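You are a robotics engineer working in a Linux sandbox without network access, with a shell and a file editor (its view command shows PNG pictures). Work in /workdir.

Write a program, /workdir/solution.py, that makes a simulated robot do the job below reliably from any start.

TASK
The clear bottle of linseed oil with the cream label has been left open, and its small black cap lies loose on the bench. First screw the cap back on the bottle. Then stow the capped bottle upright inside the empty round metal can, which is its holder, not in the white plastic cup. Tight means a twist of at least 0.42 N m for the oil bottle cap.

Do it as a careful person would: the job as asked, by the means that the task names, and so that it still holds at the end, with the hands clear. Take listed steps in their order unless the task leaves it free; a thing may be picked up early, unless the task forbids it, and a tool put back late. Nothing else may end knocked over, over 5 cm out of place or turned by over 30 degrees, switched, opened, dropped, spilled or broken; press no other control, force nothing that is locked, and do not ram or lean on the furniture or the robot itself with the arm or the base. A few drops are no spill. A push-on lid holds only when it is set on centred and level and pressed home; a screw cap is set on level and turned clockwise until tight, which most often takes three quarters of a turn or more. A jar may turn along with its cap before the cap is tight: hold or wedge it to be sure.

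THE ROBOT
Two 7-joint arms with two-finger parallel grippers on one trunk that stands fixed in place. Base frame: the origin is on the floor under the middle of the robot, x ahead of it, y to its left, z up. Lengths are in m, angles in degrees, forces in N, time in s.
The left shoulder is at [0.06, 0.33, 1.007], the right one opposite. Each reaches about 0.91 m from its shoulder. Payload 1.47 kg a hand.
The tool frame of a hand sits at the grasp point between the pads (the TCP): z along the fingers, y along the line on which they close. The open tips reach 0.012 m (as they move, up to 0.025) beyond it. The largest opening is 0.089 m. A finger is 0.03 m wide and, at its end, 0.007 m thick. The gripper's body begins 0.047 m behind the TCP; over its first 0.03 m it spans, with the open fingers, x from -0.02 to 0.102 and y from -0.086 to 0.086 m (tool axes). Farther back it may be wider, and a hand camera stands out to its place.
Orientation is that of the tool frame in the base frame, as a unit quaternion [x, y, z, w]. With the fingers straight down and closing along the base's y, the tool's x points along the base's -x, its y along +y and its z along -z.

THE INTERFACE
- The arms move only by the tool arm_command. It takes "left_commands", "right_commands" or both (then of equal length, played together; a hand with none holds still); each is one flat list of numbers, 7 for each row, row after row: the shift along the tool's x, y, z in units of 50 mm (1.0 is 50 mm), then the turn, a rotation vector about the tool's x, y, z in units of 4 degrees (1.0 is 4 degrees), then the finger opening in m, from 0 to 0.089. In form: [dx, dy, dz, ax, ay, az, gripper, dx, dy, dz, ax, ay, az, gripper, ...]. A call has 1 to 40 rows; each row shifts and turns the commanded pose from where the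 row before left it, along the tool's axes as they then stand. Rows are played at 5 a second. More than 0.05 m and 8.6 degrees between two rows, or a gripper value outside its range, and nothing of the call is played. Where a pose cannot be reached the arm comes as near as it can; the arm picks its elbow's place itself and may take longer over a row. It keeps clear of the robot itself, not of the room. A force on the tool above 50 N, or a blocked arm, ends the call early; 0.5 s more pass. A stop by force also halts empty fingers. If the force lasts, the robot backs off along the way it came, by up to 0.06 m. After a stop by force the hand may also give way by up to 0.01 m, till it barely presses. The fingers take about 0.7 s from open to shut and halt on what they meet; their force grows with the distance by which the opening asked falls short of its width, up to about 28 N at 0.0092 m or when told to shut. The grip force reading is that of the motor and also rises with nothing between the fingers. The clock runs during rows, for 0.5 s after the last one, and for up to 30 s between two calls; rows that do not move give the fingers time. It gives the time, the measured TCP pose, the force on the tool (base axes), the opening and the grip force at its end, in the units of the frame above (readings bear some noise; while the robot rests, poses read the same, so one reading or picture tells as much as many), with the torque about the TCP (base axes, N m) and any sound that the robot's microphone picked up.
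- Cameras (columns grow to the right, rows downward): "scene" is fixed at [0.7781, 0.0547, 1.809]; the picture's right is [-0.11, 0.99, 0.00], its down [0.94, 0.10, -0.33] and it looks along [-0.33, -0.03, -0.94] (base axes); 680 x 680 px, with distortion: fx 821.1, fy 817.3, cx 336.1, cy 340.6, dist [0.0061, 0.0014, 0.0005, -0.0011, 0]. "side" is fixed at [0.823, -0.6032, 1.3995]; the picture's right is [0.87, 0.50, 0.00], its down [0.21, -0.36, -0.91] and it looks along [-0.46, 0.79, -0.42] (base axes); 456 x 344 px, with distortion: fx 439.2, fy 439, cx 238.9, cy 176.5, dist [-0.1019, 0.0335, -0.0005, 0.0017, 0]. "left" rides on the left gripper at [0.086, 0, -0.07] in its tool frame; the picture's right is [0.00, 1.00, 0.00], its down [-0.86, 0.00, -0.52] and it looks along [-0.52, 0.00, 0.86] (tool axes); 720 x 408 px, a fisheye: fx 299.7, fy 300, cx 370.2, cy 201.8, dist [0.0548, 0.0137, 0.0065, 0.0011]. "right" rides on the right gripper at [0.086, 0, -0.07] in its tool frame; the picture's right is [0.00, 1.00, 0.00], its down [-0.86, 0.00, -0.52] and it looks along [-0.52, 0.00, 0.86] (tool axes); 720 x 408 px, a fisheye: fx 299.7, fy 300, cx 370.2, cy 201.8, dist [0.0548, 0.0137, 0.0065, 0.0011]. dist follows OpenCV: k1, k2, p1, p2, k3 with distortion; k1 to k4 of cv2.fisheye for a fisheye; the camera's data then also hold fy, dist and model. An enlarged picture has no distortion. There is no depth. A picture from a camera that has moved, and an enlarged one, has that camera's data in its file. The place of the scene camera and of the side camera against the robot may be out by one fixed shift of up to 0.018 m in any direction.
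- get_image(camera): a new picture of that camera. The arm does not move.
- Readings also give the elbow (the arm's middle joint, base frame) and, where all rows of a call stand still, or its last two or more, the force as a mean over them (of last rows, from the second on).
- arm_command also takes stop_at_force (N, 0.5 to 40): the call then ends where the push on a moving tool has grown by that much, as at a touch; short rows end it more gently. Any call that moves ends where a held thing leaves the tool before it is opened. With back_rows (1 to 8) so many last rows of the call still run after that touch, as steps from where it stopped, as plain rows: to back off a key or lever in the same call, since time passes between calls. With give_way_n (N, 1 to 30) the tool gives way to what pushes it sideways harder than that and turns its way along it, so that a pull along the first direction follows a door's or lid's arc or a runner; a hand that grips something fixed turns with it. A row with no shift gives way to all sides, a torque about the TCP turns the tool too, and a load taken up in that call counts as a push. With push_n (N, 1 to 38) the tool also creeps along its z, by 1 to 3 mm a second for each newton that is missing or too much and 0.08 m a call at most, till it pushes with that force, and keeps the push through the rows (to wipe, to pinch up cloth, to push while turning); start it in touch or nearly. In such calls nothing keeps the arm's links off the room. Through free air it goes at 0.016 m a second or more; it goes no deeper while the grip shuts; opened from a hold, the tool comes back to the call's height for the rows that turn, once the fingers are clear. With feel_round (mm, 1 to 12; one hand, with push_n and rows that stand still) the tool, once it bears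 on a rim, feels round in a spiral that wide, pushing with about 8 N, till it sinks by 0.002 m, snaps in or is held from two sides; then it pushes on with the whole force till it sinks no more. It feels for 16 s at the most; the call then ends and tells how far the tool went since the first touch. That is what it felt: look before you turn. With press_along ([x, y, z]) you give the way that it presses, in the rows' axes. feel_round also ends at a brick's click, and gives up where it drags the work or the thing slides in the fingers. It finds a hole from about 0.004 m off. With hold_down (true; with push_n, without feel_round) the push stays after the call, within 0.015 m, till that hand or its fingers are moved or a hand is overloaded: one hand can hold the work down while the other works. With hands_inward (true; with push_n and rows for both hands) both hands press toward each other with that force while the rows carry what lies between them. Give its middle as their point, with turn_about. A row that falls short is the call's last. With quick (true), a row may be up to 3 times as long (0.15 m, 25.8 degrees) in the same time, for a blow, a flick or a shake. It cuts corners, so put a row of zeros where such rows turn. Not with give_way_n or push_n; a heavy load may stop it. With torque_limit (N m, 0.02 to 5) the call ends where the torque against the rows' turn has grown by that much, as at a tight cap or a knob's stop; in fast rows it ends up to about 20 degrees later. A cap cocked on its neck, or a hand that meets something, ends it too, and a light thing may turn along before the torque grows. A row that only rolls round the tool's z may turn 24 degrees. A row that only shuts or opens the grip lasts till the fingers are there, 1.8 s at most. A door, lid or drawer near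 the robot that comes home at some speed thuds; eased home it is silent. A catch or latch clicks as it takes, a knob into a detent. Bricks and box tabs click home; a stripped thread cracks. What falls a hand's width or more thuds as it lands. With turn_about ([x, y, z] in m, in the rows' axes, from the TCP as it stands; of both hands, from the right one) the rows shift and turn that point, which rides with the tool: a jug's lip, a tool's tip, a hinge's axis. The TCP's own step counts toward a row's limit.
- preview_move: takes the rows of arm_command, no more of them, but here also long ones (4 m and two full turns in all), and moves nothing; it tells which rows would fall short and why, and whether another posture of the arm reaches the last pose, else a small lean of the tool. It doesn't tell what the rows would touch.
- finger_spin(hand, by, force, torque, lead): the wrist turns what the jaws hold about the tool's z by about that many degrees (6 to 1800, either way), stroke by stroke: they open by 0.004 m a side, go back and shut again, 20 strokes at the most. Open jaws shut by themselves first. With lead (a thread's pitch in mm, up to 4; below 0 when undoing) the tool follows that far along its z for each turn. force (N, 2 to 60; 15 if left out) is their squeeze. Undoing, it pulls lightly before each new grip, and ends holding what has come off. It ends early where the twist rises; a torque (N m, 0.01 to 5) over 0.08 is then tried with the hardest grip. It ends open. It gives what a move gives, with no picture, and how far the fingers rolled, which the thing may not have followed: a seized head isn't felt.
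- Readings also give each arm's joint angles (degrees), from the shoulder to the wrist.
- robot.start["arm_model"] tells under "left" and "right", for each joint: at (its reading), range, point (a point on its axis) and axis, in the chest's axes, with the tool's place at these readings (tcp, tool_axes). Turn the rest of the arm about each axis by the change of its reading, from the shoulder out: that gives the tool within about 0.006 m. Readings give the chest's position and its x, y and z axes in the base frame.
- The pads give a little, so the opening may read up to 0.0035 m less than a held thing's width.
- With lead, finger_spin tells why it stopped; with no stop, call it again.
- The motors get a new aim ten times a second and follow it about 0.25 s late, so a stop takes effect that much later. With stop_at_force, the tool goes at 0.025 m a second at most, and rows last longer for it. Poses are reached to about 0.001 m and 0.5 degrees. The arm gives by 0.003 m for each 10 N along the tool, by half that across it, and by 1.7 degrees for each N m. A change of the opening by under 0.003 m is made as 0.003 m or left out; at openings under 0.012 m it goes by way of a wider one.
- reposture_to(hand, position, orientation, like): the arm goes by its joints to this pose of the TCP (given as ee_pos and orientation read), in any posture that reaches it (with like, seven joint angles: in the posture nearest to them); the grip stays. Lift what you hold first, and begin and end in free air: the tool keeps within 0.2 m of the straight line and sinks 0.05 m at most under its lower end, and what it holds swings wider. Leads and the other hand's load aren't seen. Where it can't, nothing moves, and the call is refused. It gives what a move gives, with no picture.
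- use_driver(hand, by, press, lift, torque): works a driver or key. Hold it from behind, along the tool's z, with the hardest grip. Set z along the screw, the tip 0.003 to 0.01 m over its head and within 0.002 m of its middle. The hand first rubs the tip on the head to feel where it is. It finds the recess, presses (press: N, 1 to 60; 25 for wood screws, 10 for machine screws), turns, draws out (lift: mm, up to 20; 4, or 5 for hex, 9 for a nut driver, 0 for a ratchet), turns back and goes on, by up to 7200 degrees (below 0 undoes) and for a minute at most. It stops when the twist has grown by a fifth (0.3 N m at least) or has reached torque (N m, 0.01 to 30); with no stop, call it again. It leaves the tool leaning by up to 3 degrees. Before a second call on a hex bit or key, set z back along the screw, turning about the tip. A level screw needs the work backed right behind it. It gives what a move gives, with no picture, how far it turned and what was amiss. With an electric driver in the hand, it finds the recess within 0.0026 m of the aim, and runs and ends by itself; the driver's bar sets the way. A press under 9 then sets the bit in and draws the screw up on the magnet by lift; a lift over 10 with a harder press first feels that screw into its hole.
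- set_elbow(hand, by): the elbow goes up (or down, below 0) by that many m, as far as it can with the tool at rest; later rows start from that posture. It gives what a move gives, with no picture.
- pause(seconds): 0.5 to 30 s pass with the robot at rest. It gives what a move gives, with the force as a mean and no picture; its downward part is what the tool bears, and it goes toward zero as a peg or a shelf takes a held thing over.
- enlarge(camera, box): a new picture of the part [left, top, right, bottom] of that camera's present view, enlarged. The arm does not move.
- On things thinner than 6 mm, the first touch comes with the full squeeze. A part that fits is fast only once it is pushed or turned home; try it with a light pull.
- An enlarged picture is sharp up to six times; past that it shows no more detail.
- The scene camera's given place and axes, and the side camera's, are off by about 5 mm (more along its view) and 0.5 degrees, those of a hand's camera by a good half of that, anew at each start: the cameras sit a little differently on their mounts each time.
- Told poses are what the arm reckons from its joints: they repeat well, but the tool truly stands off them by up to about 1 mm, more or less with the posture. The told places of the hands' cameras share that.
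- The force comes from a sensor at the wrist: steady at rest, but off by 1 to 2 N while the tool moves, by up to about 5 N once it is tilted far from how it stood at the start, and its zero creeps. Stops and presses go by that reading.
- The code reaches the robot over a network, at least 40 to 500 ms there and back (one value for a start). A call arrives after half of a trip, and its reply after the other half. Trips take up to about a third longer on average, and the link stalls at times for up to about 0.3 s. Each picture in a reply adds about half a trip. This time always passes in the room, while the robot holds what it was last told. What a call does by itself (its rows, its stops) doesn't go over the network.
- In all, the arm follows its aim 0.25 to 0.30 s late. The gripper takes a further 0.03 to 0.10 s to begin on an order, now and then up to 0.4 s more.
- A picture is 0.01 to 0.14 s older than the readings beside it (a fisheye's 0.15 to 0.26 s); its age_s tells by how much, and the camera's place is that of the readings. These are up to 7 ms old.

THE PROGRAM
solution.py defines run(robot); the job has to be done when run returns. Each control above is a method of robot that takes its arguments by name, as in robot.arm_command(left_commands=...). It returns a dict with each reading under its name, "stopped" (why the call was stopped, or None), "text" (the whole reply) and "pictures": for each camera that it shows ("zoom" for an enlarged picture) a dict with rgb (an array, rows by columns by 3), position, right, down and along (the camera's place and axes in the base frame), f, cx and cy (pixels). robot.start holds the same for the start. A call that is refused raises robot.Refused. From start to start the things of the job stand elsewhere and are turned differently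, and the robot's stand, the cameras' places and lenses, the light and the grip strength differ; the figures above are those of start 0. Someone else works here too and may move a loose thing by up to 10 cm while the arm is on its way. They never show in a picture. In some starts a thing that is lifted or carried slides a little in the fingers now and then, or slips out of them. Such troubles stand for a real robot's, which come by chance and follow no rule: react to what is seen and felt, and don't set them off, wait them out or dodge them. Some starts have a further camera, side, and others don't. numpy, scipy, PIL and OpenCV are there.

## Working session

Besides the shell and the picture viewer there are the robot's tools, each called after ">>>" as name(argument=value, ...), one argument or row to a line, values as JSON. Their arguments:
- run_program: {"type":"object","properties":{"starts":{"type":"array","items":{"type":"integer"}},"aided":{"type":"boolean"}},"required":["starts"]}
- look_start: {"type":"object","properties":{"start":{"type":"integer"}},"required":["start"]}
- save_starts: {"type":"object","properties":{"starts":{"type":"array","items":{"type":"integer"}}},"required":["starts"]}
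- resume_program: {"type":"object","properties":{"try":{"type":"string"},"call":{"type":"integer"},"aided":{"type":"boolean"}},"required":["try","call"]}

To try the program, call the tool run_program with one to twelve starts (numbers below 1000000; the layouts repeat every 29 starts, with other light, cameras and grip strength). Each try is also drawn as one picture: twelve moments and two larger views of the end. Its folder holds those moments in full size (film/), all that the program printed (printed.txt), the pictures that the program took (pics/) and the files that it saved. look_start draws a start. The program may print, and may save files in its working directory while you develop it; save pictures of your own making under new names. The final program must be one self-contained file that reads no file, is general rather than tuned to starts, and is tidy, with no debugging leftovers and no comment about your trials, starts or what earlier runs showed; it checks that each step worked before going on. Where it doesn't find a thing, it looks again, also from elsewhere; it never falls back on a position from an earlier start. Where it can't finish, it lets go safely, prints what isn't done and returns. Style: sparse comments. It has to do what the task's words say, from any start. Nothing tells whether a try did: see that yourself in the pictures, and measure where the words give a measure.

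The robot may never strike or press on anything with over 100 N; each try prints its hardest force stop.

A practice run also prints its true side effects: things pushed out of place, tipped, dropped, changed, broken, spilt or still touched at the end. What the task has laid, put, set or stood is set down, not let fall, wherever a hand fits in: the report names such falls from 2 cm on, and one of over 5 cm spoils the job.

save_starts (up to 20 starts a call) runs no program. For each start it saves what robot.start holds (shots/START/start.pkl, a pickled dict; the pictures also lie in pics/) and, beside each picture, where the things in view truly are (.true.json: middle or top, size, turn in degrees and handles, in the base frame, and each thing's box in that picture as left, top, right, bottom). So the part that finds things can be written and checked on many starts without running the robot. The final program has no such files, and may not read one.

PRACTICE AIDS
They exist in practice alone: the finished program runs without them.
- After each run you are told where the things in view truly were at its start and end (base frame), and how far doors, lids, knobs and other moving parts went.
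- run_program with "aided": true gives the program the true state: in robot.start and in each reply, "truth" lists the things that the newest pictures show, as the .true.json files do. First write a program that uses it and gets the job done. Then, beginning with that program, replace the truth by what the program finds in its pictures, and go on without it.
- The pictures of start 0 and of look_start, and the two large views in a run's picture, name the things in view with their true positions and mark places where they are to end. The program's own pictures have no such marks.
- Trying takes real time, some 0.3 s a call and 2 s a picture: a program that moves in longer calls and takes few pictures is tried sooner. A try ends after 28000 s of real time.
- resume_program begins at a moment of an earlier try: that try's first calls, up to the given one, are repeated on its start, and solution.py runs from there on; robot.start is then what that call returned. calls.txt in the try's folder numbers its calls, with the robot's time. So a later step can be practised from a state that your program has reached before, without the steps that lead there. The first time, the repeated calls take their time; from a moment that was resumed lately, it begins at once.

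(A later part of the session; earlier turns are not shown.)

```bash
cd /workdir && ls && ls runs && cat runs/012_start1/log.txt | head -200
```

```text
__pycache__
dev
pics
runs
shots
solution.py
start0
002_start0
003_start0
004_start0
005_start0
006_start0
007_start0
008_start0
011_start0
012_start0
012_start1
1 travel<park<survey  t9.2 l [0.3399,0.3107,1.2193] F[0.2,0.1,0.2] w0.0888 g0.0 q[-13,-30,10,102,5,108,91]  #bottle[0.793,0.023,0.964]^0 #can[0.561,-0.036,0.925]^0 #cup[0.68,-0.1,0.918]^0 #cap[0.6,0.15,0.888]^0
2 travel<park<survey  t11.1 l [0.3388,0.3298,1.2116] F[-0.5,-0.2,0.0] w0.0888 g0.1 q[-24,-32,14,104,8,107,125] 
3 travel<park<survey  t13.0 r [0.3402,-0.3296,1.2089] F[0.4,0.1,0.0] w0.0888 g0.1 q[36,-34,-20,104,-11,108,-145] 
4 look<survey scene
5 enlarge<find<logged<update<survey scene
   find scene r0.0168 h0.151 -> ([0.7965, 0.019], [1.025, 0.833, 0.083])
   find scene r0.045 h0.090 -> ([0.5601, -0.0429], [0.994, 1.0, 0.0])
6 enlarge<find<logged<update<survey scene
   find scene r0.037 h0.075 -> ([0.6822, -0.1064], [1.039, 1.0, 0.0])
7 enlarge<find<logged<update<survey scene
   find scene r0.017 h0.016 -> ([0.5996, 0.1464], [0.996, 0.764, 0.069])
>> Found {'bottle': [0.797, 0.019], 'can': [0.56, -0.043], 'cup': [0.682, -0.106], 'cap': [0.6, 0.146]} 0.474
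>> cap yaw 91.21997146954459 0.0
8 travel<pick_cap<move_cap_away<bring_bottle  t17.8 l [0.5997,0.1477,1.1136] F[0.2,-0.1,0.3] w0.056 g0.1 q[-4,25,34,64,-13,95,118] 
9 move<travel<pick_cap<move_cap_away<bring_bottle  t18.7 l [0.5993,0.1473,1.0925] F[0.0,-0.4,0.0] w0.056 g0.1 q[-5,23,34,70,-12,91,117] 
10 look<check<pick_cap<move_cap_away<bring_bottle left
11 enlarge<find<logged<update<check<pick_cap<move_cap_away<bring_bottle left
   find left r0.017 h0.016 -> ([0.5981, 0.1484], [0.981, 0.889, 0.014])
12 move<pick_cap<move_cap_away<bring_bottle  t21.8 l [0.5988,0.1483,0.9527] F[-0.1,0.2,0.3] w0.056 g0.2 q[-7,22,31,94,-12,67,118] 
13 rest<pick_cap<move_cap_away<bring_bottle  
14 look<check<pick_cap<move_cap_away<bring_bottle left
   find left r0.017 h0.016 -> ([0.5984, 0.1488], [0.962, 1.0, 0.0])
15 move<pick_cap<move_cap_away<bring_bottle  t25.6 l [0.5988,0.1481,0.9092] F[0.1,-0.2,0.3] w0.056 g0.0 q[-8,25,32,98,-14,61,120] 
16 set_grip<pick_cap<move_cap_away<bring_bottle  t26.9 l [0.5988,0.1481,0.9093] F[-0.1,0.1,0.3] w0.0387 g0.2 q[-8,25,32,98,-14,61,120] 
17 set_grip<pick_cap<move_cap_away<bring_bottle  t28.1 l [0.5989,0.1481,0.9094] F[0.0,0.0,0.4] w0.0335 g27.9 q[-8,25,32,98,-14,61,120]  #cap[0.599,0.15,0.888]^0
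18 move<carry_low<move_cap_away<bring_bottle  t29.0 l [0.5983,0.1483,0.9177] F[0.0,0.2,0.0] w0.0335 g27.4 q[-8,24,32,97,-14,62,119]  #cap[0.598,0.15,0.896]^0
19 move<carry_low<move_cap_away<bring_bottle  t30.7 l [0.5988,0.2119,0.9177] F[0.0,0.0,0.0] w0.0335 g27.6 q[-14,20,30,102,-11,61,113]  #cap[0.598,0.214,0.896]^0
20 move<carry_low<move_cap_away<bring_bottle  t32.4 l [0.5992,0.2743,0.9174] F[-0.1,-0.2,0.1] w0.0335 g28.2 q[-19,18,28,104,-10,60,107]  #cap[0.599,0.276,0.896]^0
21 lower<carry_low<move_cap_away<bring_bottle  t35.5 l [0.599,0.2743,0.9094] F[-0.1,-0.1,0.8] w0.0335 g27.9 q[-19,19,27,105,-10,59,107] stopped in row 13 (left hand): the force on the tool changed by as much as was asked; the commanded pose now lies on the row's line,as far along as the tool got #cap[0.599,0.276,0.888]^0
22 set_grip<withdraw<move_cap_away<bring_bottle  t36.8 l [0.599,0.2743,0.9094] F[-0.1,0.0,0.1] w0.0497 g0.1 q[-19,19,27,105,-10,58,107] 
23 move<withdraw<move_cap_away<bring_bottle  t39.4 l [0.5985,0.2747,1.1143] F[-0.2,0.2,0.0] w0.0497 g0.1 q[-15,16,27,74,-7,91,105] 
>> work 0.29 [0.549 0.105] 10.0
>> fetch left -22.884018812793304 0.0
24 travel<reach_bottle<bring_bottle  t43.9 l [0.7468,0.0394,1.1314] F[-0.2,-0.3,0.0] w0.0888 g0.1 q[-14,28,44,87,-45,20,30] 
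25 look<check<reach_bottle<bring_bottle left
26 enlarge<find<logged<update<check<reach_bottle<bring_bottle left
   find left r0.0168 h0.151 -> ([0.7926, 0.0241], [1.012, 0.847, 0.035])
27 move<reach_bottle<bring_bottle  t46.9 l [0.7472,0.0429,1.0022] F[0.0,-0.2,0.0] w0.0888 g0.1 q[2,34,18,85,-120,0,109] 
28 look<check<reach_bottle<bring_bottle left
29 enlarge<find<logged<update<check<reach_bottle<bring_bottle left
   find left r0.0168 h0.151 -> ([0.7936, 0.0229], [1.008, 0.861, 0.021])
30 move<reach_bottle<bring_bottle  t49.8 l [0.7898,0.0252,0.9808] F[-0.1,0.0,-0.1] w0.0888 g0.1 q[8,44,11,74,-103,-2,94] 
31 look<check<reach_bottle<bring_bottle left
   find left r0.0168 h0.151 -> ([0.7926, 0.0227], [1.028, 0.924, 0.028])
32 look<bring_bottle scene
   find scene r0.045 h0.090 -> ([0.56, -0.0428], [0.995, 1.0, 0.0])
33 enlarge<find<logged<update<bring_bottle scene
   find scene r0.037 h0.075 -> ([0.6822, -0.1063], [1.04, 1.0, 0.0])
   find scene r0.017 h0.016 -> None
34 set_grip<clasp_bottle<bring_bottle  t51.9 l [0.7898,0.0252,0.9807] F[-0.2,0.0,-0.3] w0.0657 g0.0 q[8,44,11,74,-104,-2,94] 
35 set_grip<clasp_bottle<bring_bottle  t53.1 l [0.7896,0.0249,0.9809] F[0.5,-0.3,1.9] w0.0584 g27.5 q[8,44,11,74,-104,-2,94]  #bottle[0.794,0.024,0.964]^0
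36 move<carry_low<bring_bottle  t54.8 l [0.7897,0.0253,0.9888] F[-0.5,-0.1,-2.4] w0.0584 g27.6 q[10,42,8,75,-98,-4,90]  #bottle[0.793,0.024,0.972]^0
37 move<carry_low<bring_bottle  t57.1 l [0.6925,0.0663,0.9897] F[0.9,0.6,1.4] w0.058 g26.8 q[-22,31,46,98,-147,3,124]  #bottle[0.706,0.059,0.964]^0
38 move<carry_low<bring_bottle  t60.0 l [0.5449,0.1071,0.9893] F[1.3,-0.7,2.3] w0.058 g26.9 q[-76,33,97,132,-153,9,119]  #bottle[0.558,0.098,0.964]^0
39 lower<carry_low<bring_bottle  t61.3 l [0.5449,0.1073,0.9892] F[0.6,0.3,1.2] w0.058 g27.2 q[-76,33,96,132,-153,9,119] stopped in row 3 (left hand): the force on the tool changed by as much as was asked; the commanded pose now lies on the row's line,as far along as the tool got
40 set_grip<withdraw<bring_bottle  t63.5 l [0.5453,0.1083,0.9883] F[0.2,-0.2,-0.2] w0.0884 g0.0 q[-76,33,96,132,-153,9,118] 
41 move<withdraw<bring_bottle  t65.0 l [0.5081,0.1332,1.0105] F[-0.2,0.1,-0.4] w0.0884 g0.1 q[-95,34,112,138,-149,5,115] 
42 move<withdraw<bring_bottle  t66.7 l [0.5091,0.1329,1.1138] F[-0.4,0.1,0.2] w0.0884 g0.1 q[-131,20,143,127,-132,-17,112] 
43 travel<calibrate_left_camera<hold_bottle  t69.2 l [0.5396,0.1123,1.1132] F[0.1,-0.1,-0.1] w0.0884 g0.0 q[-148,-43,149,30,-155,-95,170] left hand out of reach,approached as far as the arm can: row 9 (row 9: joint 6 at its end (1 is at the shoulder); short by 0.005 m and 6.0 degrees)
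44 travel<calibrate_left_camera<hold_bottle  t75.8 l [0.5489,0.1049,1.1148] F[-0.3,0.0,-0.1] w0.0884 g0.0 q[23,14,3,75,-1,91,0] 
45 rest<travel<calibrate_left_camera<hold_bottle  
46 rest<calibrate_left_camera<hold_bottle  
47 look<calibrate_left_camera<hold_bottle left
48 enlarge<find<logged<calibrate_left_camera<hold_bottle left
   find left r0.0168 h0.151 -> ([0.5569, 0.1], [1.013, 0.785, 0.014])
49 travel<calibrate_left_camera<hold_bottle  t83.5 l [0.5488,0.1047,1.1149] F[-0.3,0.0,0.4] w0.0884 g0.0 q[33,14,-10,76,2,91,149] 
50 rest<calibrate_left_camera<hold_bottle  
51 look<calibrate_left_camera<hold_bottle left
52 enlarge<find<logged<calibrate_left_camera<hold_bottle left
   find left r0.0168 h0.151 -> ([0.558, 0.0957], [1.011, 0.979, 0.014])
>> mount [ 1.4 -1.7  1.2] [0.55797984 0.09799692]
53 travel<hold_bottle  t87.2 l [0.5074,0.3491,1.1295] F[0.1,0.6,0.0] w0.0884 g0.0 q[19,-5,-20,95,-2,89,99] 
54 travel<reach_bottle<hold_bottle  t92.6 r [0.5042,0.09,1.1316] F[0.8,-0.5,-1.8] w0.0888 g0.0 q[-37,-14,81,112,-38,29,66] 
55 look<check<reach_bottle<hold_bottle right
56 enlarge<find<logged<update<check<reach_bottle<hold_bottle right
   find right r0.0168 h0.151 -> ([0.5575, 0.1013], [0.988, 0.91, 0.0])
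57 move<reach_bottle<hold_bottle  t94.9 r [0.5084,0.0942,1.0172] F[0.9,-0.4,-1.8] w0.0888 g0.0 q[-55,-40,92,124,-42,2,89] 
58 look<check<reach_bottle<hold_bottle right
59 enlarge<find<logged<update<check<reach_bottle<hold_bottle right
   find right r0.0168 h0.151 -> ([0.5567, 0.1014], [0.966, 0.986, 0.014])
60 move<reach_bottle<hold_bottle  t96.9 r [0.5519,0.1029,0.9936] F[0.9,-0.5,-2.2] w0.0888 g0.1 q[-68,-43,101,118,-40,-2,88] 
61 look<check<reach_bottle<hold_bottle right
   find right r0.0168 h0.151 -> ([0.558, 0.101], [0.957, 0.931, 0.0])
62 move<hold_bottle  t99.8 r [0.5527,0.0988,0.961] F[1.1,-0.9,-2.3] w0.0888 g0.2 q[-64,-84,91,124,-21,-19,105] 
63 set_grip<clasp_bottle<hold_bottle  t101.0 r [0.5527,0.0988,0.9608] F[1.0,-1.0,-2.4] w0.066 g0.0 q[-64,-84,91,124,-21,-19,105] 
64 set_grip<clasp_bottle<hold_bottle  t102.3 r [0.5524,0.0989,0.9609] F[1.1,-0.9,-0.3] w0.0595 g27.8 q[-64,-84,91,124,-21,-19,105]  #bottle[0.558,0.1,0.964]^0
>> cap yaw 94.18525004868768 0.0
65 travel<pick_cap  t104.4 l [0.599,0.2756,1.1099] F[-0.4,0.0,0.0] w0.0556 g0.1 q[23,16,-22,75,6,91,96] 
66 move<travel<pick_cap  t106.1 l [0.5996,0.2755,1.0897] F[-0.2,0.1,-0.1] w0.0556 g0.0 q[24,14,-22,80,5,87,96] 
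67 look<check<pick_cap left
68 enlarge<find<logged<update<check<pick_cap left
   find left r0.017 h0.016 -> ([0.598, 0.2763], [0.975, 0.889, 0.014])
69 move<pick_cap  t108.3 l [0.5984,0.2761,0.9496] F[-0.2,0.2,0.3] w0.0556 g0.0 q[24,15,-21,102,6,64,96] 
70 rest<pick_cap  
71 look<check<pick_cap left
   find left r0.017 h0.016 -> ([0.5983, 0.2772], [0.949, 1.0, 0.0])
72 move<pick_cap  t112.1 l [0.5979,0.277,0.9062] F[-0.4,0.5,-0.3] w0.0556 g0.0 q[24,18,-20,106,7,58,95] 
73 set_grip<pick_cap  t113.4 l [0.5979,0.2768,0.9064] F[-0.6,0.4,0.2] w0.0384 g0.0 q[24,18,-20,106,7,58,95] 
74 set_grip<pick_cap  t114.7 l [0.5979,0.2769,0.9064] F[-0.3,0.5,-0.1] w0.0335 g27.6 q[24,18,-20,106,7,58,95]  #cap[0.598,0.276,0.888]^0
75 move<seat_cap  t116.5 l [0.5978,0.2775,1.115] F[0.2,-0.4,0.0] w0.0335 g27.3 q[22,15,-20,74,5,91,96]  #cap[0.598,0.277,1.097]^0
76 move<seat_cap  t118.2 l [0.5584,0.0983,1.115] F[0.0,0.1,0.0] w0.0335 g27.7 q[37,17,-16,72,4,92,147]  #cap[0.559,0.098,1.097]^0
77 rest<seat_cap   #cap[0.559,0.097,1.097]^0
78 look<check<seat_cap left
79 enlarge<find<logged<update<check<seat_cap left
   find left r0.0168 h0.151 -> ([0.5577, 0.0995], [1.004, 0.896, 0.0])
80 move<seat_cap  t121.2 l [0.5577,0.0993,1.0838] F[-0.3,-0.2,0.1] w0.0335 g28.3 q[38,15,-16,80,4,86,147]  #cap[0.558,0.099,1.065]^0
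81 lower<seat_cap  t124.2 l [0.5579,0.0994,1.0742] F[-0.3,0.0,0.3] w0.0335 g27.8 q[38,15,-16,81,4,84,147] stopped in row 12 (left hand): the force on the tool changed by as much as was asked; the commanded pose now lies on the row's line,as far along as the tool got #cap[0.558,0.099,1.056]^0
>> touch 0.16720000000000004
82 seat_cap  t129.9 l [0.5573,0.1005,1.0647] F[0.3,0.0,0.4] w0.0331 g27.3 q[38,15,-15,83,4,83,148] the left tool went since the first touch: [-0.0008,0.001,-0.0096] | stopped in row 10 (left hand): it sank and bears again,or is held from two sides; the commanded pose is now the measured one #cap[0.558,0.1,1.047]^0
>> felt 0.15769999999999998
83 rest<tighten  
84 tighten  t135.7 l [0.5585,0.0998,1.0635] F[1.1,0.1,4.7] w0.0331 g28.0 q[27,14,-3,84,0,82,30]  #cap[0.558,0.1,1.045]^0
>> turned 119.84237501889623 0.1564999999999999 None 0.035
85 tighten  t140.4 l [0.5574,0.0986,1.0619] F[-1.0,-0.2,5.0] w0.0331 g28.0 q[17,14,9,84,-2,82,-89]  #cap[0.558,0.1,1.044]^0
>> turned 240.23475312814864 0.15490000000000007 None 0.04
86 tighten  t141.7 l [0.5573,0.0987,1.0617] F[-0.3,0.6,0.3] w0.0331 g28.4 q[16,14,11,84,-3,82,-101] stopped in row 4 (left hand): the torque grew by the amount asked; the commanded pose is now the measured one
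>> turned 252.5098254277044 0.1547000000000001 stopped in row 4 (left hand): the torque grew by the amount asked; the commanded pose is now the measured one -0.41
87 tighten  t142.8 l [0.5576,0.0988,1.0617] F[-0.6,0.0,0.4] w0.0331 g27.9 q[16,14,11,84,-2,82,-102] 
>> twist 0.33
88 tighten  t143.9 l [0.5576,0.0988,1.0617] F[-0.5,-0.3,-0.2] w0.0331 g27.8 q[16,14,11,84,-3,82,-106] 
>> twist 0.48
89 tighten  t145.0 l [0.5576,0.0989,1.0616] F[-1.0,-0.6,-0.2] w0.0331 g27.7 q[15,14,12,84,-3,82,-109] 
>> twist 0.58
90 tighten  t146.0 l [0.5575,0.0988,1.0616] F[-0.4,-0.8,-0.2] w0.0331 g28.5 q[15,14,12,84,-3,82,-112] 
>> twist 0.67
>> 0.1546000000000001
91 set_grip<withdraw<tighten  t147.3 l [0.5575,0.0988,1.0616] F[-0.2,-0.2,0.0] w0.0504 g0.1 q[15,14,12,84,-3,82,-112] 
92 move<withdraw<tighten  t148.6 l [0.5574,0.0987,1.1148] F[-0.2,-0.2,0.1] w0.0504 g0.0 q[16,16,12,72,-3,92,-111] 
93 travel<park<tighten  t156.9 l [0.39,0.369,1.2097] F[-0.4,0.2,0.0] w0.0504 g0.0 q[-13,-22,4,98,2,104,115] 
94 travel<park<tighten  t158.1 l [0.3395,0.3302,1.2097] F[-0.2,0.1,0.0] w0.0504 g0.0 q[-3,-30,2,104,1,106,134] 
95 rest<travel<park<tighten  
96 set_grip<withdraw<tighten  t160.5 r [0.5525,0.099,0.9609] F[1.0,-0.8,-1.8] w0.0888 g0.1 q[-64,-84,91,124,-22,-18,105] 
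97 move<withdraw<tighten  t162.0 r [0.5041,0.0901,0.9685] F[0.4,-0.8,-2.3] w0.0888 g0.0 q[-54,-82,90,132,-22,-16,104] 
98 move<withdraw<tighten  t163.9 r [0.5035,0.09,1.1171] F[0.6,-0.4,-1.8] w0.0888 g0.0 q[-41,-27,80,119,-38,16,74] 
99 look<stow scene
   find scene r0.045 h0.090 -> ([0.5601, -0.0428], [0.996, 1.0, 0.0])
100 travel<stow  t165.5 r [0.5151,-0.067,1.1304] F[0.6,-0.3,-1.3] w0.0888 g0.0 q[34,-22,-5,139,-8,8,7] 
101 look<stow right
   find right r0.045 h0.090 -> ([0.5606, -0.0344], [0.981, 0.986, 0.0])
102 travel<reach_bottle<stow  t167.2 r [0.5171,0.0657,1.1336] F[0.9,-0.9,-0.6] w0.0888 g0.1 q[43,-6,-2,124,-2,7,2] 
103 look<check<reach_bottle<stow right
104 enlarge<find<logged<update<check<reach_bottle<stow right
   find right r0.017 h0.172 -> ([0.5552, 0.101], [0.952, 0.944, 0.0])
105 move<reach_bottle<stow  t169.5 r [0.5171,0.0703,1.0172] F[0.6,-0.3,-1.1] w0.0888 g0.0 q[10,9,36,136,15,-28,-15] 
106 look<check<reach_bottle<stow right
   find right r0.017 h0.172 -> ([0.554, 0.1024], [0.898, 0.931, 0.069])
107 move<reach_bottle<stow  t171.3 r [0.5499,0.1014,0.9953] F[0.6,-0.6,-1.4] w0.0888 g0.0 q[18,19,30,126,22,-29,-24] 
108 look<check<reach_bottle<stow right
   find right r0.017 h0.172 -> ([0.5556, 0.1009], [0.894, 0.875, 0.028])
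109 set_grip<clasp_bottle<stow  t172.8 r [0.55,0.101,0.9952] F[1.3,-0.8,-0.4] w0.066 g0.4 q[18,19,30,126,22,-29,-24]  #bottle[0.556,0.103,0.964]^1 #cap[0.555,0.104,1.044]^1
110 set_grip<clasp_bottle<stow  t174.7 r [0.5498,0.1007,0.9953] F[1.0,-0.5,-0.6] w0.0601 g27.7 q[18,19,30,126,22,-29,-24]  #bottle[0.555,0.105,0.965]^2 #cap[0.554,0.107,1.044]^2
111 look<stow right
   find right r0.017 h0.172 -> ([0.5515, 0.108], [0.903, 0.903, 0.014])
   find right r0.045 h0.090 -> ([0.5609, -0.04], [1.004, 0.986, 0.0])
>> right mount [ 5.   1.1 -7.3] [ 0.56085475 -0.03997855]
112 move<stow  t176.9 r [0.5499,0.1005,1.1034] F[0.4,-0.4,-3.0] w0.0601 g27.7 q[47,6,1,119,40,-10,-35]  #bottle[0.555,0.105,1.073]^1 #cap[0.554,0.106,1.152]^1
113 move<stow  t179.3 r [0.5555,-0.0416,1.101] F[0.8,-0.8,-1.3] w0.0549 g26.6 q[43,-8,-5,136,37,-13,-33]  #bottle[0.559,-0.033,1.044]^15 #can[0.56,-0.033,0.928]^5 #cap[0.558,-0.053,1.121]^15
114 look<stow right #can[0.56,-0.033,0.928]^4
115 lower<stow  t184.3 r [0.5553,-0.041,1.0277] F[1.2,-0.2,-1.3] w0.0549 g26.7 q[63,0,-32,143,2,-26,-1] stopped in row 21 (right hand): the force on the tool changed by as much as was asked; the commanded pose now lies on the row's line,as far along as the tool got #bottle[0.558,-0.032,0.971]^14 #can[0.559,-0.022,0.925]^0 #cap[0.558,-0.052,1.048]^14
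>> lowered 0.0344300475013023
>> Setback: the bottle did not reach the can's floor
116 rest<let_go  
117 set_grip<withdraw<let_go  t186.5 l [0.3399,0.3303,1.2098] F[-0.5,0.2,-0.3] w0.0504 g0.0 q[-3,-30,2,104,1,106,134] 
118 rest<let_go  
119 lower<let_go  t188.7 r [0.5551,-0.0413,1.0277] F[1.1,0.0,-0.9] w0.0549 g26.9 q[63,0,-32,143,2,-26,-1] stopped in row 3 (right hand): the force on the tool changed by as much as was asked; the commanded pose now lies on the row's line,as far along as the tool got
120 set_grip<withdraw<let_go  t190.2 r [0.555,-0.0412,1.0278] F[0.1,-0.1,-1.5] w0.0888 g0.5 q[63,0,-32,143,2,-26,-1]  #bottle[0.557,-0.011,0.968]^0 #cap[0.557,-0.011,1.048]^0
121 move<withdraw<let_go  t191.7 r [0.5149,-0.0635,1.05] F[0.3,-0.4,-1.5] w0.0888 g0.0 q[58,-12,-20,150,25,-24,-24] 
122 move<withdraw<let_go  t192.9 r [0.5154,-0.0632,1.1151] F[0.6,-0.4,-1.6] w0.0888 g0.1 q[29,-18,10,142,45,-9,-38] 
123 travel<park<survey  t193.8 l [0.3399,0.3303,1.2098] F[-0.4,-0.1,0.1] w0.0504 g0.0 q[-3,-30,2,104,1,106,134] 
124 travel<park<survey  t198.7 r [0.338,-0.3289,1.2093] F[-0.2,-0.1,0.1] w0.0888 g0.1 q[46,-37,-24,104,-15,110,-139] 
125 look<survey scene
126 enlarge<find<logged<update<survey scene
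127 enlarge<find<logged<update<survey scene
128 enlarge<find<logged<update<survey scene
   find scene r0.017 h0.172 -> None
   find scene r0.045 h0.090 -> ([0.5582, -0.0274], [1.006, 0.917, 0.042])
129 enlarge<find<logged<update<survey scene
   find scene r0.037 h0.075 -> ([0.6822, -0.1064], [1.039, 1.0, 0.0])
130 look<<genexpr><search<survey left
131 enlarge<find<logged<update<<genexpr><search<survey left
132 enlarge<find<logged<update<<genexpr><search<survey left
133 enlarge<find<logged<update<<genexpr><search<survey left
   find left r0.017 h0.172 -> None
134 look<<genexpr><search<survey right
135 enlarge<find<logged<update<<genexpr><search<survey right
   find right r0.017 h0.172 -> ([0.5649, -0.0038], [0.955, 0.958, 0.042])
>> Found {'can': [0.558, -0.027], 'cup': [0.682, -0.106], 'bottle': [0.565, -0.004]} 0.474
136 look<stow scene
   find scene r0.045 h0.090 -> ([0.5584, -0.0274], [1.007, 0.917, 0.042])
137 travel<stow  t206.6 r [0.5153,-0.0536,1.1301] F[0.3,-0.5,-0.8] w0.0888 g0.0 q[16,-21,16,137,21,8,-16] 
138 look<stow right
   find right r0.045 h0.090 -> ([0.5573, -0.0234], [0.995, 0.778, 0.028])
139 travel<reach_bottle<stow  t207.6 r [0.5196,-0.0326,1.1298] F[0.2,0.0,-1.3] w0.0888 g0.1 q[17,-18,17,135,20,8,-15] 
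140 look<check<reach_bottle<stow right
141 enlarge<find<logged<update<check<reach_bottle<stow right
   find right r0.017 h0.172 -> ([0.5562, -0.0141], [1.009, 0.917, 0.028])
142 move<reach_bottle<stow  t209.7 r [0.5153,-0.0411,1.0162] F[0.8,-0.1,-1.5] w0.0888 g0.1 q[64,-5,-30,151,5,-30,-6] 
143 look<check<reach_bottle<stow right
   find right r0.017 h0.172 -> ([0.5586, -0.0116], [1.029, 1.0, 0.0])
144 move<reach_bottle<stow  t211.6 r [0.5549,-0.0145,0.9937] F[0.7,-0.4,-1.2] w0.0888 g0.0 q[61,8,-31,141,-9,-32,10] 
```

```bash
cd /workdir && cat dev/p1_vision.py dev/p2_arm.py
```

```text
"""Screw the cap on the linseed oil bottle and stand the bottle in the metal can.

The left hand brings the open bottle to the front of the bench. The right hand holds it
there while the left hand screws the cap on, and then carries it into the can.
"""
from collections import namedtuple

import cv2
import numpy as np
from scipy import ndimage
from scipy.spatial.transform import Rotation

BENCH = 0.88
UP = np.array([0.0, 0.0, 1.0])

# An upright round outline: outer radius, upper and lower edge over the bench, inner radius
# of a ring, and the share of blue to take from red so that it stands out from the wood.
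Outline = namedtuple("Outline", "radius top low inner blue")
CAP = Outline(0.017, 0.016, 0.0, 0.0, 0.9)
COLLAR = Outline(0.0168, 0.151, 0.149, 0.0138, 0.9)
CAPPED = Outline(0.017, 0.1715, 0.149, 0.0, 0.9)
CAN = Outline(0.045, 0.09, 0.09, 0.0, 1.1)
CUP = Outline(0.037, 0.075, 0.075, 0.0, 1.1)


def at(xy, height):
    return np.array([xy[0], xy[1], BENCH + height])


def apart(a, b):
    return float(np.hypot(a[0] - b[0], a[1] - b[1]))


def circle(count):
    angles = np.arange(count) * 2 * np.pi / count
    return np.stack([np.cos(angles), np.sin(angles), np.zeros(count)], 1)


def project(pic, points):
    d = np.asarray(points, float) - pic["position"]
    x, y, z = d @ pic["right"], d @ pic["down"], d @ pic["along"]
    k = pic.get("dist")
    if pic.get("model") == "fisheye":
        r = np.hypot(x, y) + 1e-12
        t = np.arctan2(r, z)
        scale = t * np.polyval([k[3], k[2], k[1], k[0], 1], t * t) / r
        a, b = x * scale, y * scale
    else:
        z = np.maximum(z, 1e-3)
        a, b = x / z, y / z
        if k is not None:
            r2 = np.minimum(a * a + b * b, 2.0)
            gain = np.polyval([k[4], k[1], k[0], 1], r2)
            a, b = (a * gain + 2 * k[2] * a * b + k[3] * (r2 + 2 * a * a),
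                    b * gain + 2 * k[3] * a * b + k[2] * (r2 + 2 * b * b))
    return np.stack([pic["cx"] + pic["f"] * a, pic["cy"] + pic.get("fy", pic["f"]) * b], -1)


def sample(pic, image, points):
    uv = np.clip(project(pic, points), -1e4, 1e4).astype(np.float32)
    return cv2.remap(image, uv[..., 0], uv[..., 1], cv2.INTER_LINEAR, borderValue=(np.nan,) * 4)


def grid(low, high, step, height):
    x, y = np.meshgrid(np.arange(low[0], high[0], step), np.arange(low[1], high[1], step), indexing="ij")
    return np.stack([x, y, np.full_like(x, BENCH + height)], -1)


def warmth(pic, blue):
    """About 1 on wood and oil, about 0 on anything black, grey or white."""
    rgb = pic["rgb"].astype(np.float32)
    warm = cv2.GaussianBlur(rgb[..., 0] - blue * rgb[..., 2], (0, 0), 0.6)
    return warm / max(float(np.percentile(warm[::4, ::4], 85)), 15.0)


def candidates(pic, shape, low, high, count=3):
    """The places in a rectangle of the bench that best match an outline, as (score, xy)."""
    step, pad = 0.0015, 40
    points = grid(np.subtract(low, pad * step), np.add(high, pad * step), step, shape.top)
    warm = warmth(pic, shape.blue)
    upper = sample(pic, warm, points)
    lower = sample(pic, warm, points - UP * (shape.top - shape.low)) if shape.low < shape.top else upper
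    places = points[pad:-pad, pad:-pad]
    to_camera = (pic["position"] - places).astype(np.float32)

    def shifted(plane, offset):
        i, j = pad + np.rint(offset[:2] / step).astype(int)
        return plane[i:i + places.shape[0], j:j + places.shape[1]]

    score = np.zeros(places.shape[:2], np.float32)
    normals = circle(28)
    for n in normals:
        beyond = n * (shape.radius + 0.003)
        outside = np.where(to_camera @ n > 0, shifted(lower, beyond), shifted(upper, beyond))
        if shape.inner:
            body = shifted(upper, n * (shape.radius + shape.inner) / 2)
            contrast = 2 * (np.minimum(outside, shifted(upper, n * (shape.inner - 0.003))) - body)
        else:
            body = np.maximum(shifted(upper, n * (shape.radius - 0.003)), shifted(upper, n * (shape.radius - 0.009)))
            contrast = outside - body
        score += np.nan_to_num(np.clip(contrast / 0.4, -0.3, 1)) / len(normals)
    found = []
    for _ in range(count):
        i, j = np.unravel_index(np.argmax(score), score.shape)
        found.append((float(score[i, j]), places[i, j, :2]))
        cv2.circle(score, (int(j), int(i)), int(1.5 * shape.radius / step), -1.0, -1)
    return found


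Fit = namedtuple("Fit", "xy scale share against")


def fit_outline(pic, shape, xy, span=0.004):
    """Fit an outline to the edges near xy: its place, its size against the known one, its share seen."""
    middle = at(xy, shape.top)
    pixel = np.linalg.norm(middle - pic["position"]) / pic["f"]
    step = max(pixel / 2, shape.radius / 170)
    blur = max(pixel, shape.radius / 70)
    warm = cv2.GaussianBlur(warmth(pic, shape.blue - 0.3 * (shape.low < shape.top)), (0, 0), 0.7 * blur / pixel)
    normals = circle(72)
    sides = np.ones(len(normals))
    if shape.inner:
        normals, sides = np.vstack([normals, normals]), np.r_[sides, -sides]
    radii = np.where(sides > 0, shape.radius, shape.inner)
    drop = (sides * (normals @ (pic["position"] - middle) - radii) > 0) * (shape.top - shape.low)
    half = int((1.5 * span + 0.1 * shape.radius + 4 * blur) / step)
    offsets = np.arange(-half, half + 1) * step
    points = middle + normals[:, None] * (radii[:, None] + offsets)[..., None] - (drop[:, None] * UP)[:, None]
    profiles = sample(pic, warm, points)
    slope = ndimage.gaussian_filter1d(profiles, 0.7 * blur / step, axis=1, order=1)
    edges = np.nan_to_num(slope * sides[:, None] * 3 * blur / step).clip(0)

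    rows = np.arange(len(normals))
    model = np.c_[normals[:, :2], radii]
    shifts = np.arange(-span, span + 1e-9, max(blur, span / 14))
    trials = np.stack(np.meshgrid(shifts, shifts, np.arange(-0.09, 0.091, 0.015)), -1).reshape(-1, 3)
    votes = np.tanh(edges / 0.25)[rows, half + np.rint(trials @ model.T / step).astype(int)]
    best = trials[np.argmax(votes.sum(1))]
    window = np.arange(-int(2.5 * blur / step), int(2.5 * blur / step) + 1)
    for _ in range(3):
        columns = (half + np.rint(model @ best / step).astype(int)[:, None] + window).clip(0, 2 * half)
        peaks = columns[rows, np.argmax(edges[rows[:, None], columns], 1)]
        good = (edges[rows, peaks] > 0.08) & (np.abs(offsets[peaks] - model @ best) < 1.5 * blur)
        if good.sum() < 10:
            return Fit(middle[:2], 1.0, 0.0, 1.0)
        best = np.linalg.lstsq(model[good], offsets[peaks][good], rcond=None)[0]
    wood = np.nan_to_num(profiles[rows[:, None], columns]).max(1) > 0.45
    return Fit(middle[:2] + best[:2], 1 + best[2], good.mean(), (wood & ~good).mean())


class Setback(Exception):
    """A step went wrong; the job lets go, looks at the bench afresh and goes on from there."""


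OPEN = 0.089
HIGH = 0.25
DOWN = 90.0
SLANT = 27.0

# The open hand as balls (x, y, z, radius) in the tool frame. The last eight cover the wrist at any roll.
HAND = np.array(
    [(0, s * y, z, r) for s in (-1, 1) for y, z, r in (
        (0.05, 0.0, 0.018), (0.052, -0.03, 0.018), (0.075, -0.07, 0.015), (0.025, -0.075, 0.03), (0.015, -0.12, 0.038))]
    + [(0, 0, -0.17, 0.05), (-0.035, 0, -0.106, 0.03), (0.094, 0, -0.085, 0.022)]
    + [(0.105 * x, 0.105 * y, -0.25, 0.045) for x, y, _ in circle(8)])


def attitude(yaw, pitch):
    """Tool axes as columns, for fingers that point along yaw and pitch below level, camera side up."""
    yaw, pitch = np.broadcast_arrays(np.radians(yaw), np.radians(pitch))
    x = np.stack([np.cos(yaw) * np.sin(pitch), np.sin(yaw) * np.sin(pitch), np.cos(pitch)], -1)
    z = np.stack([np.cos(yaw) * np.cos(pitch), np.sin(yaw) * np.cos(pitch), -np.sin(pitch)], -1)
    return np.stack([x, np.cross(z, x), z], -1)


def pointing(yaw, pitch):
    return attitude(yaw, pitch)[..., 2]


def near_angle(angle, to):
    return to + (angle - to + 180) % 360 - 180


class Arm:
    def __init__(self, robot, name):
        self.robot, self.name = robot, name
        self.side = 1 if name == "left" else -1
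        self.shoulder = np.add(robot.start["chest position"], robot.start["arm_model"][name]["point"][0])
        self.grip = OPEN
        self.reply = robot.start
        self.aim_as_measured()

    def read(self, what):
        return np.array(self.reply[f"{self.name}_{what}"], float)

    @property
    def position(self):
        return self.read("ee_pos")

    @property
    def height(self):
        return self.position[2] - BENCH

    @property
    def width(self):
        return float(self.read("gripper_width"))

    def bearing(self, xy):
        return np.degrees(np.arctan2(xy[1] - self.shoulder[1], xy[0] - self.shoulder[0]))

    def aim_as_measured(self):
        self.aim = self.position
        self.axes = Rotation.from_quat(self.read("orientation")).as_matrix()
        joints = self.read("joint angles")
        wound = self.bearing(self.aim) + self.side * (joints[6] + joints[4] * np.cos(np.radians(joints[5])))
        self.yaw = near_angle(np.degrees(np.arctan2(self.axes[0, 1], -self.axes[1, 1])), wound)
        self.pitch = np.degrees(np.arctan2(-self.axes[2, 2], self.axes[2, 0]))

    def stretch(self, positions, yaw, pitch):
        """Metres by which poses are too far out, and too close in for comfort."""
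        z = pointing(yaw, pitch)
        wrist = positions - 0.247 * z - self.shoulder
        along, length = (wrist * z).sum(-1), np.linalg.norm(wrist, axis=-1)
        across = np.sqrt(np.maximum(length ** 2 - along ** 2, 0))
        return np.maximum(np.hypot(along, across - 0.076) - 0.635, 0), np.maximum(0.3 - length, 0)

    def play(self, rows, **options):
        """Play rows; tells why they were stopped, or None."""
        for first in range(0, len(rows), 40):
            flat = [float(value) for row in rows[first:first + 40] for value in (*row, self.grip)]
            self.reply = self.robot.arm_command(**{f"{self.name}_commands": flat}, **options)
            if self.reply["stopped"] or "push_n" in options:
                self.aim_as_measured()
            if self.reply["stopped"]:
                return self.reply["stopped"]
        return None

    def head_for(self, position, yaw=None, pitch=None, step=0.04, **options):
        yaw = self.yaw if yaw is None else yaw
        pitch = self.pitch if pitch is None else pitch
        turn = np.hypot(yaw - self.yaw, pitch - self.pitch)
        count = int(max(np.linalg.norm(position - self.aim) / step, turn / 7)) + 1
        way = np.linspace([*self.aim, self.yaw, self.pitch], [*position, yaw, pitch], count + 1)[1:]
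        rows = []
        for *point, self.yaw, self.pitch in way:
            axes = attitude(self.yaw, self.pitch)
            spin = Rotation.from_matrix(self.axes.T @ axes).as_rotvec(degrees=True)
            rows.append([*(self.axes.T @ (point - self.aim) / 0.05), *(spin / 4)])
            self.aim, self.axes = np.array(point), axes
        return self.play(rows, **options)

    def move(self, position, yaw=None, pitch=None, step=0.04, **options):
        stopped = self.head_for(position, yaw, pitch, step, **options)
        if not stopped and np.linalg.norm(self.position - position) > 0.004:
            self.rest()
            self.aim_as_measured()
            stopped = self.head_for(position, yaw, pitch, step, **options)
        if stopped or np.linalg.norm(self.position - position) > 0.006:
            self.aim_as_measured()
            raise Setback(stopped or f"the {self.name} hand fell short of its aim")

    def lower(self, height, step, force):
        """Go straight down; tells whether something was touched before that height."""
        return bool(self.head_for(at(self.aim, height), step=step, stop_at_force=force))

    def rest(self):
        self.reply = self.robot.pause(seconds=0.5)

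    def set_grip(self, width):
        self.grip = width
        self.play([[0] * 6] * 2)

    def holds(self, width):
        return self.grip < width - 0.008 and abs(self.width - width) < 0.005

    def travel(self, position, yaw, pitch):
        """Take the empty hand to a pose by a way above everything on the bench."""
        if self.height < HIGH - 0.025:
            self.move(at(self.aim, HIGH - 0.02))
        above = at(position, max(position[2] - BENCH, HIGH - 0.02))
        self.head_for(above, yaw, pitch)
        astray = Rotation.from_quat(self.read("orientation")).inv() * Rotation.from_matrix(attitude(yaw, pitch))
        if (np.linalg.norm(self.position - above) > 0.006 or astray.magnitude() > 0.03
                or abs(self.read("joint angles")[4]) > 100):
            like = [-self.side * self.bearing(above), 0, 0, 110, 0, 1.5 * pitch - 55, self.side * (yaw - self.bearing(above))]
            self.reply = self.robot.reposture_to(
                hand=self.name, position=above.tolist(), like=[float(angle) for angle in like],
                orientation=Rotation.from_matrix(attitude(yaw, pitch)).as_quat().tolist())
            self.rest()
            self.aim_as_measured()
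        if np.linalg.norm(self.aim - position) > 0.002:
            self.move(position, yaw, pitch, step=0.025)

    def park(self):
        self.travel(np.array([0.34, self.side * 0.33, BENCH + 0.33]), 135 if self.side > 0 else 160, DOWN)


# Radius and height of each thing as an obstacle.
BULK = {"bottle": (0.03, 0.172), "cap": (0.019, 0.034), "can": (0.045, 0.09), "cup": (0.038, 0.075)}


class Bench:
    """What the cameras tell about the bench and the things on it."""

    LOW, FAR, CELL = np.array([0.3, -0.8]), np.array([1.05, 0.7]), 0.004

    def __init__(self, robot):
        self.robot = robot
        self.shape = {"bottle": COLLAR, "cap": CAP, "can": CAN, "cup": CUP}
        self.place = {}
        self.mount = {camera: np.zeros(3) for camera in ("scene", "left", "right")}
        self.edge = None
        self.free = None

    @staticmethod
    def camera_axes(pic):
        return np.stack([pic["right"], pic["down"], pic["along"]], 1)

    def corrected(self, pic):
        told = pic.get("told", pic["position"])
        return dict(pic, told=told, position=told + self.camera_axes(pic) @ self.mount[pic["camera"]])

    def look(self, camera):
        return self.corrected(dict(self.robot.get_image(camera=camera)["pictures"][camera], camera=camera))

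    def enlarge(self, pic, point, radius):
        uv = project(pic, point + radius * circle(12))
        size = np.array(pic["rgb"].shape[1::-1])
        half = np.clip(np.ptp(uv, axis=0).max() / 2, 45, size.min() / 2 - 1)
        middle = np.clip(uv.mean(0), half, size - half)
        reply = self.robot.enlarge(camera=pic["camera"], box=[int(v) for v in (*(middle - half), *(middle + half))])
        return self.corrected(dict(reply["pictures"]["zoom"], camera=pic["camera"]))

    def find(self, pic, shape, near=None, radius=0.13):
        """The fit of an outline near a place, or anywhere on the bench; None where it is not seen."""
        low, high = (self.LOW, self.FAR) if near is None else (near[:2] - radius, near[:2] + radius)
        for score, xy in candidates(pic, shape, low, high):
            if score < (0.17 if shape.inner else 0.4):
                break
            view = pic
            distance = np.linalg.norm(at(xy, shape.top) - pic["position"])
            if shape.radius * pic["f"] / distance < (60 if shape.inner else 28):
                view = self.enlarge(pic, at(xy, shape.top), shape.radius + 0.025)
                xy = candidates(view, shape, xy - 0.012, xy + 0.012, 1)[0][1]
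            fit = fit_outline(view, shape, xy)
            if abs(fit.scale - 1.01) < 0.04 + 0.012 / distance and fit.share > 0.42 and fit.against < 0.2 * fit.share:
                return fit
        return None

    def update(self, name, pic, radius=0.13):
        """Look for a thing round its last place; tells how far it has moved, or None where it is not seen."""
        before = self.place.get(name)
        fit = self.find(pic, self.shape[name], before, radius)
        if fit is None:
            return None
        self.place[name] = fit.xy
        return 0.0 if before is None else apart(before, fit.xy)

    def align_scene_camera(self, pictures):
        """The hands' cameras know their places better than the scene camera does."""
        shifts = []
        for shape in self.shape.values():
            xy = candidates(pictures["scene"], shape, self.LOW, self.FAR, 1)[0][1]
            xy = fit_outline(pictures["scene"], shape, xy).xy
            for hand in ("left", "right"):
                score, seen = candidates(pictures[hand], shape, xy - 0.035, xy + 0.035, 1)[0]
                if score > 0.7:
                    shifts.append(fit_outline(pictures[hand], shape, seen).xy - xy)
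        if len(shifts) > 1:
            self.mount["scene"] = self.camera_axes(pictures["scene"]).T @ [*np.median(shifts, 0), 0]

    def map_surface(self, pic):
        """Find the bench's front edge, and how far each spot is from whatever else lies about."""
        points = grid(self.LOW, self.FAR, self.CELL, 0.0)
        rgb = sample(pic, cv2.GaussianBlur(pic["rgb"].astype(np.float32), (0, 0), 1.0), points)
        tint = -np.diff(rgb, axis=-1) / (rgb.sum(-1, keepdims=True) + 30)
        seen = np.isfinite(tint[..., 0])
        usual = np.median(tint[sample(pic, warmth(pic, 1.0), points) > 0.6], 0)
        wood = np.linalg.norm(tint - usual, axis=-1) < 0.55 * np.linalg.norm(usual)
        labels = ndimage.label(ndimage.binary_opening(wood, iterations=2))[0]
        top = labels == np.argmax(np.bincount(labels[labels > 0]))
        first, columns = top.argmax(0), np.arange(top.shape[1])
        self.edge = self.LOW[0] + self.CELL * np.percentile(first[(first > 3) & seen[first - 3, columns]], 30)

        other = seen & ~wood & (points[..., 0] > self.edge + 0.01)
        for name, xy in self.place.items():
            radius, height = BULK[name]
            for level in np.linspace(0, height, 6):
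                ray = pic["position"] + (points - pic["position"]) * (1 - level / (pic["position"][2] - BENCH))
                other &= np.linalg.norm(ray[..., :2] - xy, axis=-1) > radius + 0.012
        other = ndimage.binary_opening(other, np.ones((6, 6)))
        self.free = ndimage.distance_transform_edt(~other) * self.CELL if other.any() else np.ones(other.shape)

    def clutter_gap(self, points):
        cells = np.clip(np.rint((points[..., :2] - self.LOW) / self.CELL).astype(int), 0, np.array(self.free.shape) - 1)
        return self.free[cells[..., 0], cells[..., 1]]

    def gap(self, points, things):
        """Distance from points to the nearest of some things."""
        gap = np.ones(points.shape[:-1])
        for name, xy in things.items():
            radius, height = BULK[name]
            beside, above = np.linalg.norm(points[..., :2] - xy, axis=-1) - radius, points[..., 2] - BENCH - height
            gap = np.minimum(gap, np.hypot(beside.clip(0), above.clip(0)) + np.maximum(beside, above).clip(None, 0))
        return gap

    def others(self, *names):
        return {name: xy for name, xy in self.place.items() if name not in names}

    def footing_cost(self, points, radius, things):
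        """0 where a round thing has ample room on the bench; over 1 where it has none."""
        room = np.minimum(self.gap(points * [1, 1, 0] + BENCH * UP, things), self.clutter_gap(points))
        return (1 - (np.minimum(room, points[..., 0] - self.edge) - radius - 0.005) / 0.025).clip(0)

    def pose_cost(self, arm, positions, yaw, pitch, things):
        """0 for poses with ample room and reach; over 1 where the hand would hit something or fall short."""
        balls = positions[..., None, :] + HAND[:, :3] @ np.swapaxes(attitude(yaw, pitch), -1, -2)
        room = (self.gap(balls, things) - HAND[:, 3]).min(-1)
        over_bench = np.hypot((self.edge - balls[..., 0]).clip(0), (balls[..., 2] - BENCH).clip(0)) - HAND[:, 3]
        room = np.minimum(room, over_bench[..., -8:].min(-1))
        clutter = (0.03 + HAND[:, 3] - self.clutter_gap(balls)).clip(0).mean(-1)
        too_far, too_close = arm.stretch(positions, yaw, pitch)
        return (1 - room / 0.03).clip(0) ** 2 + 10 * clutter + 100 * too_far + 4 * too_close
```

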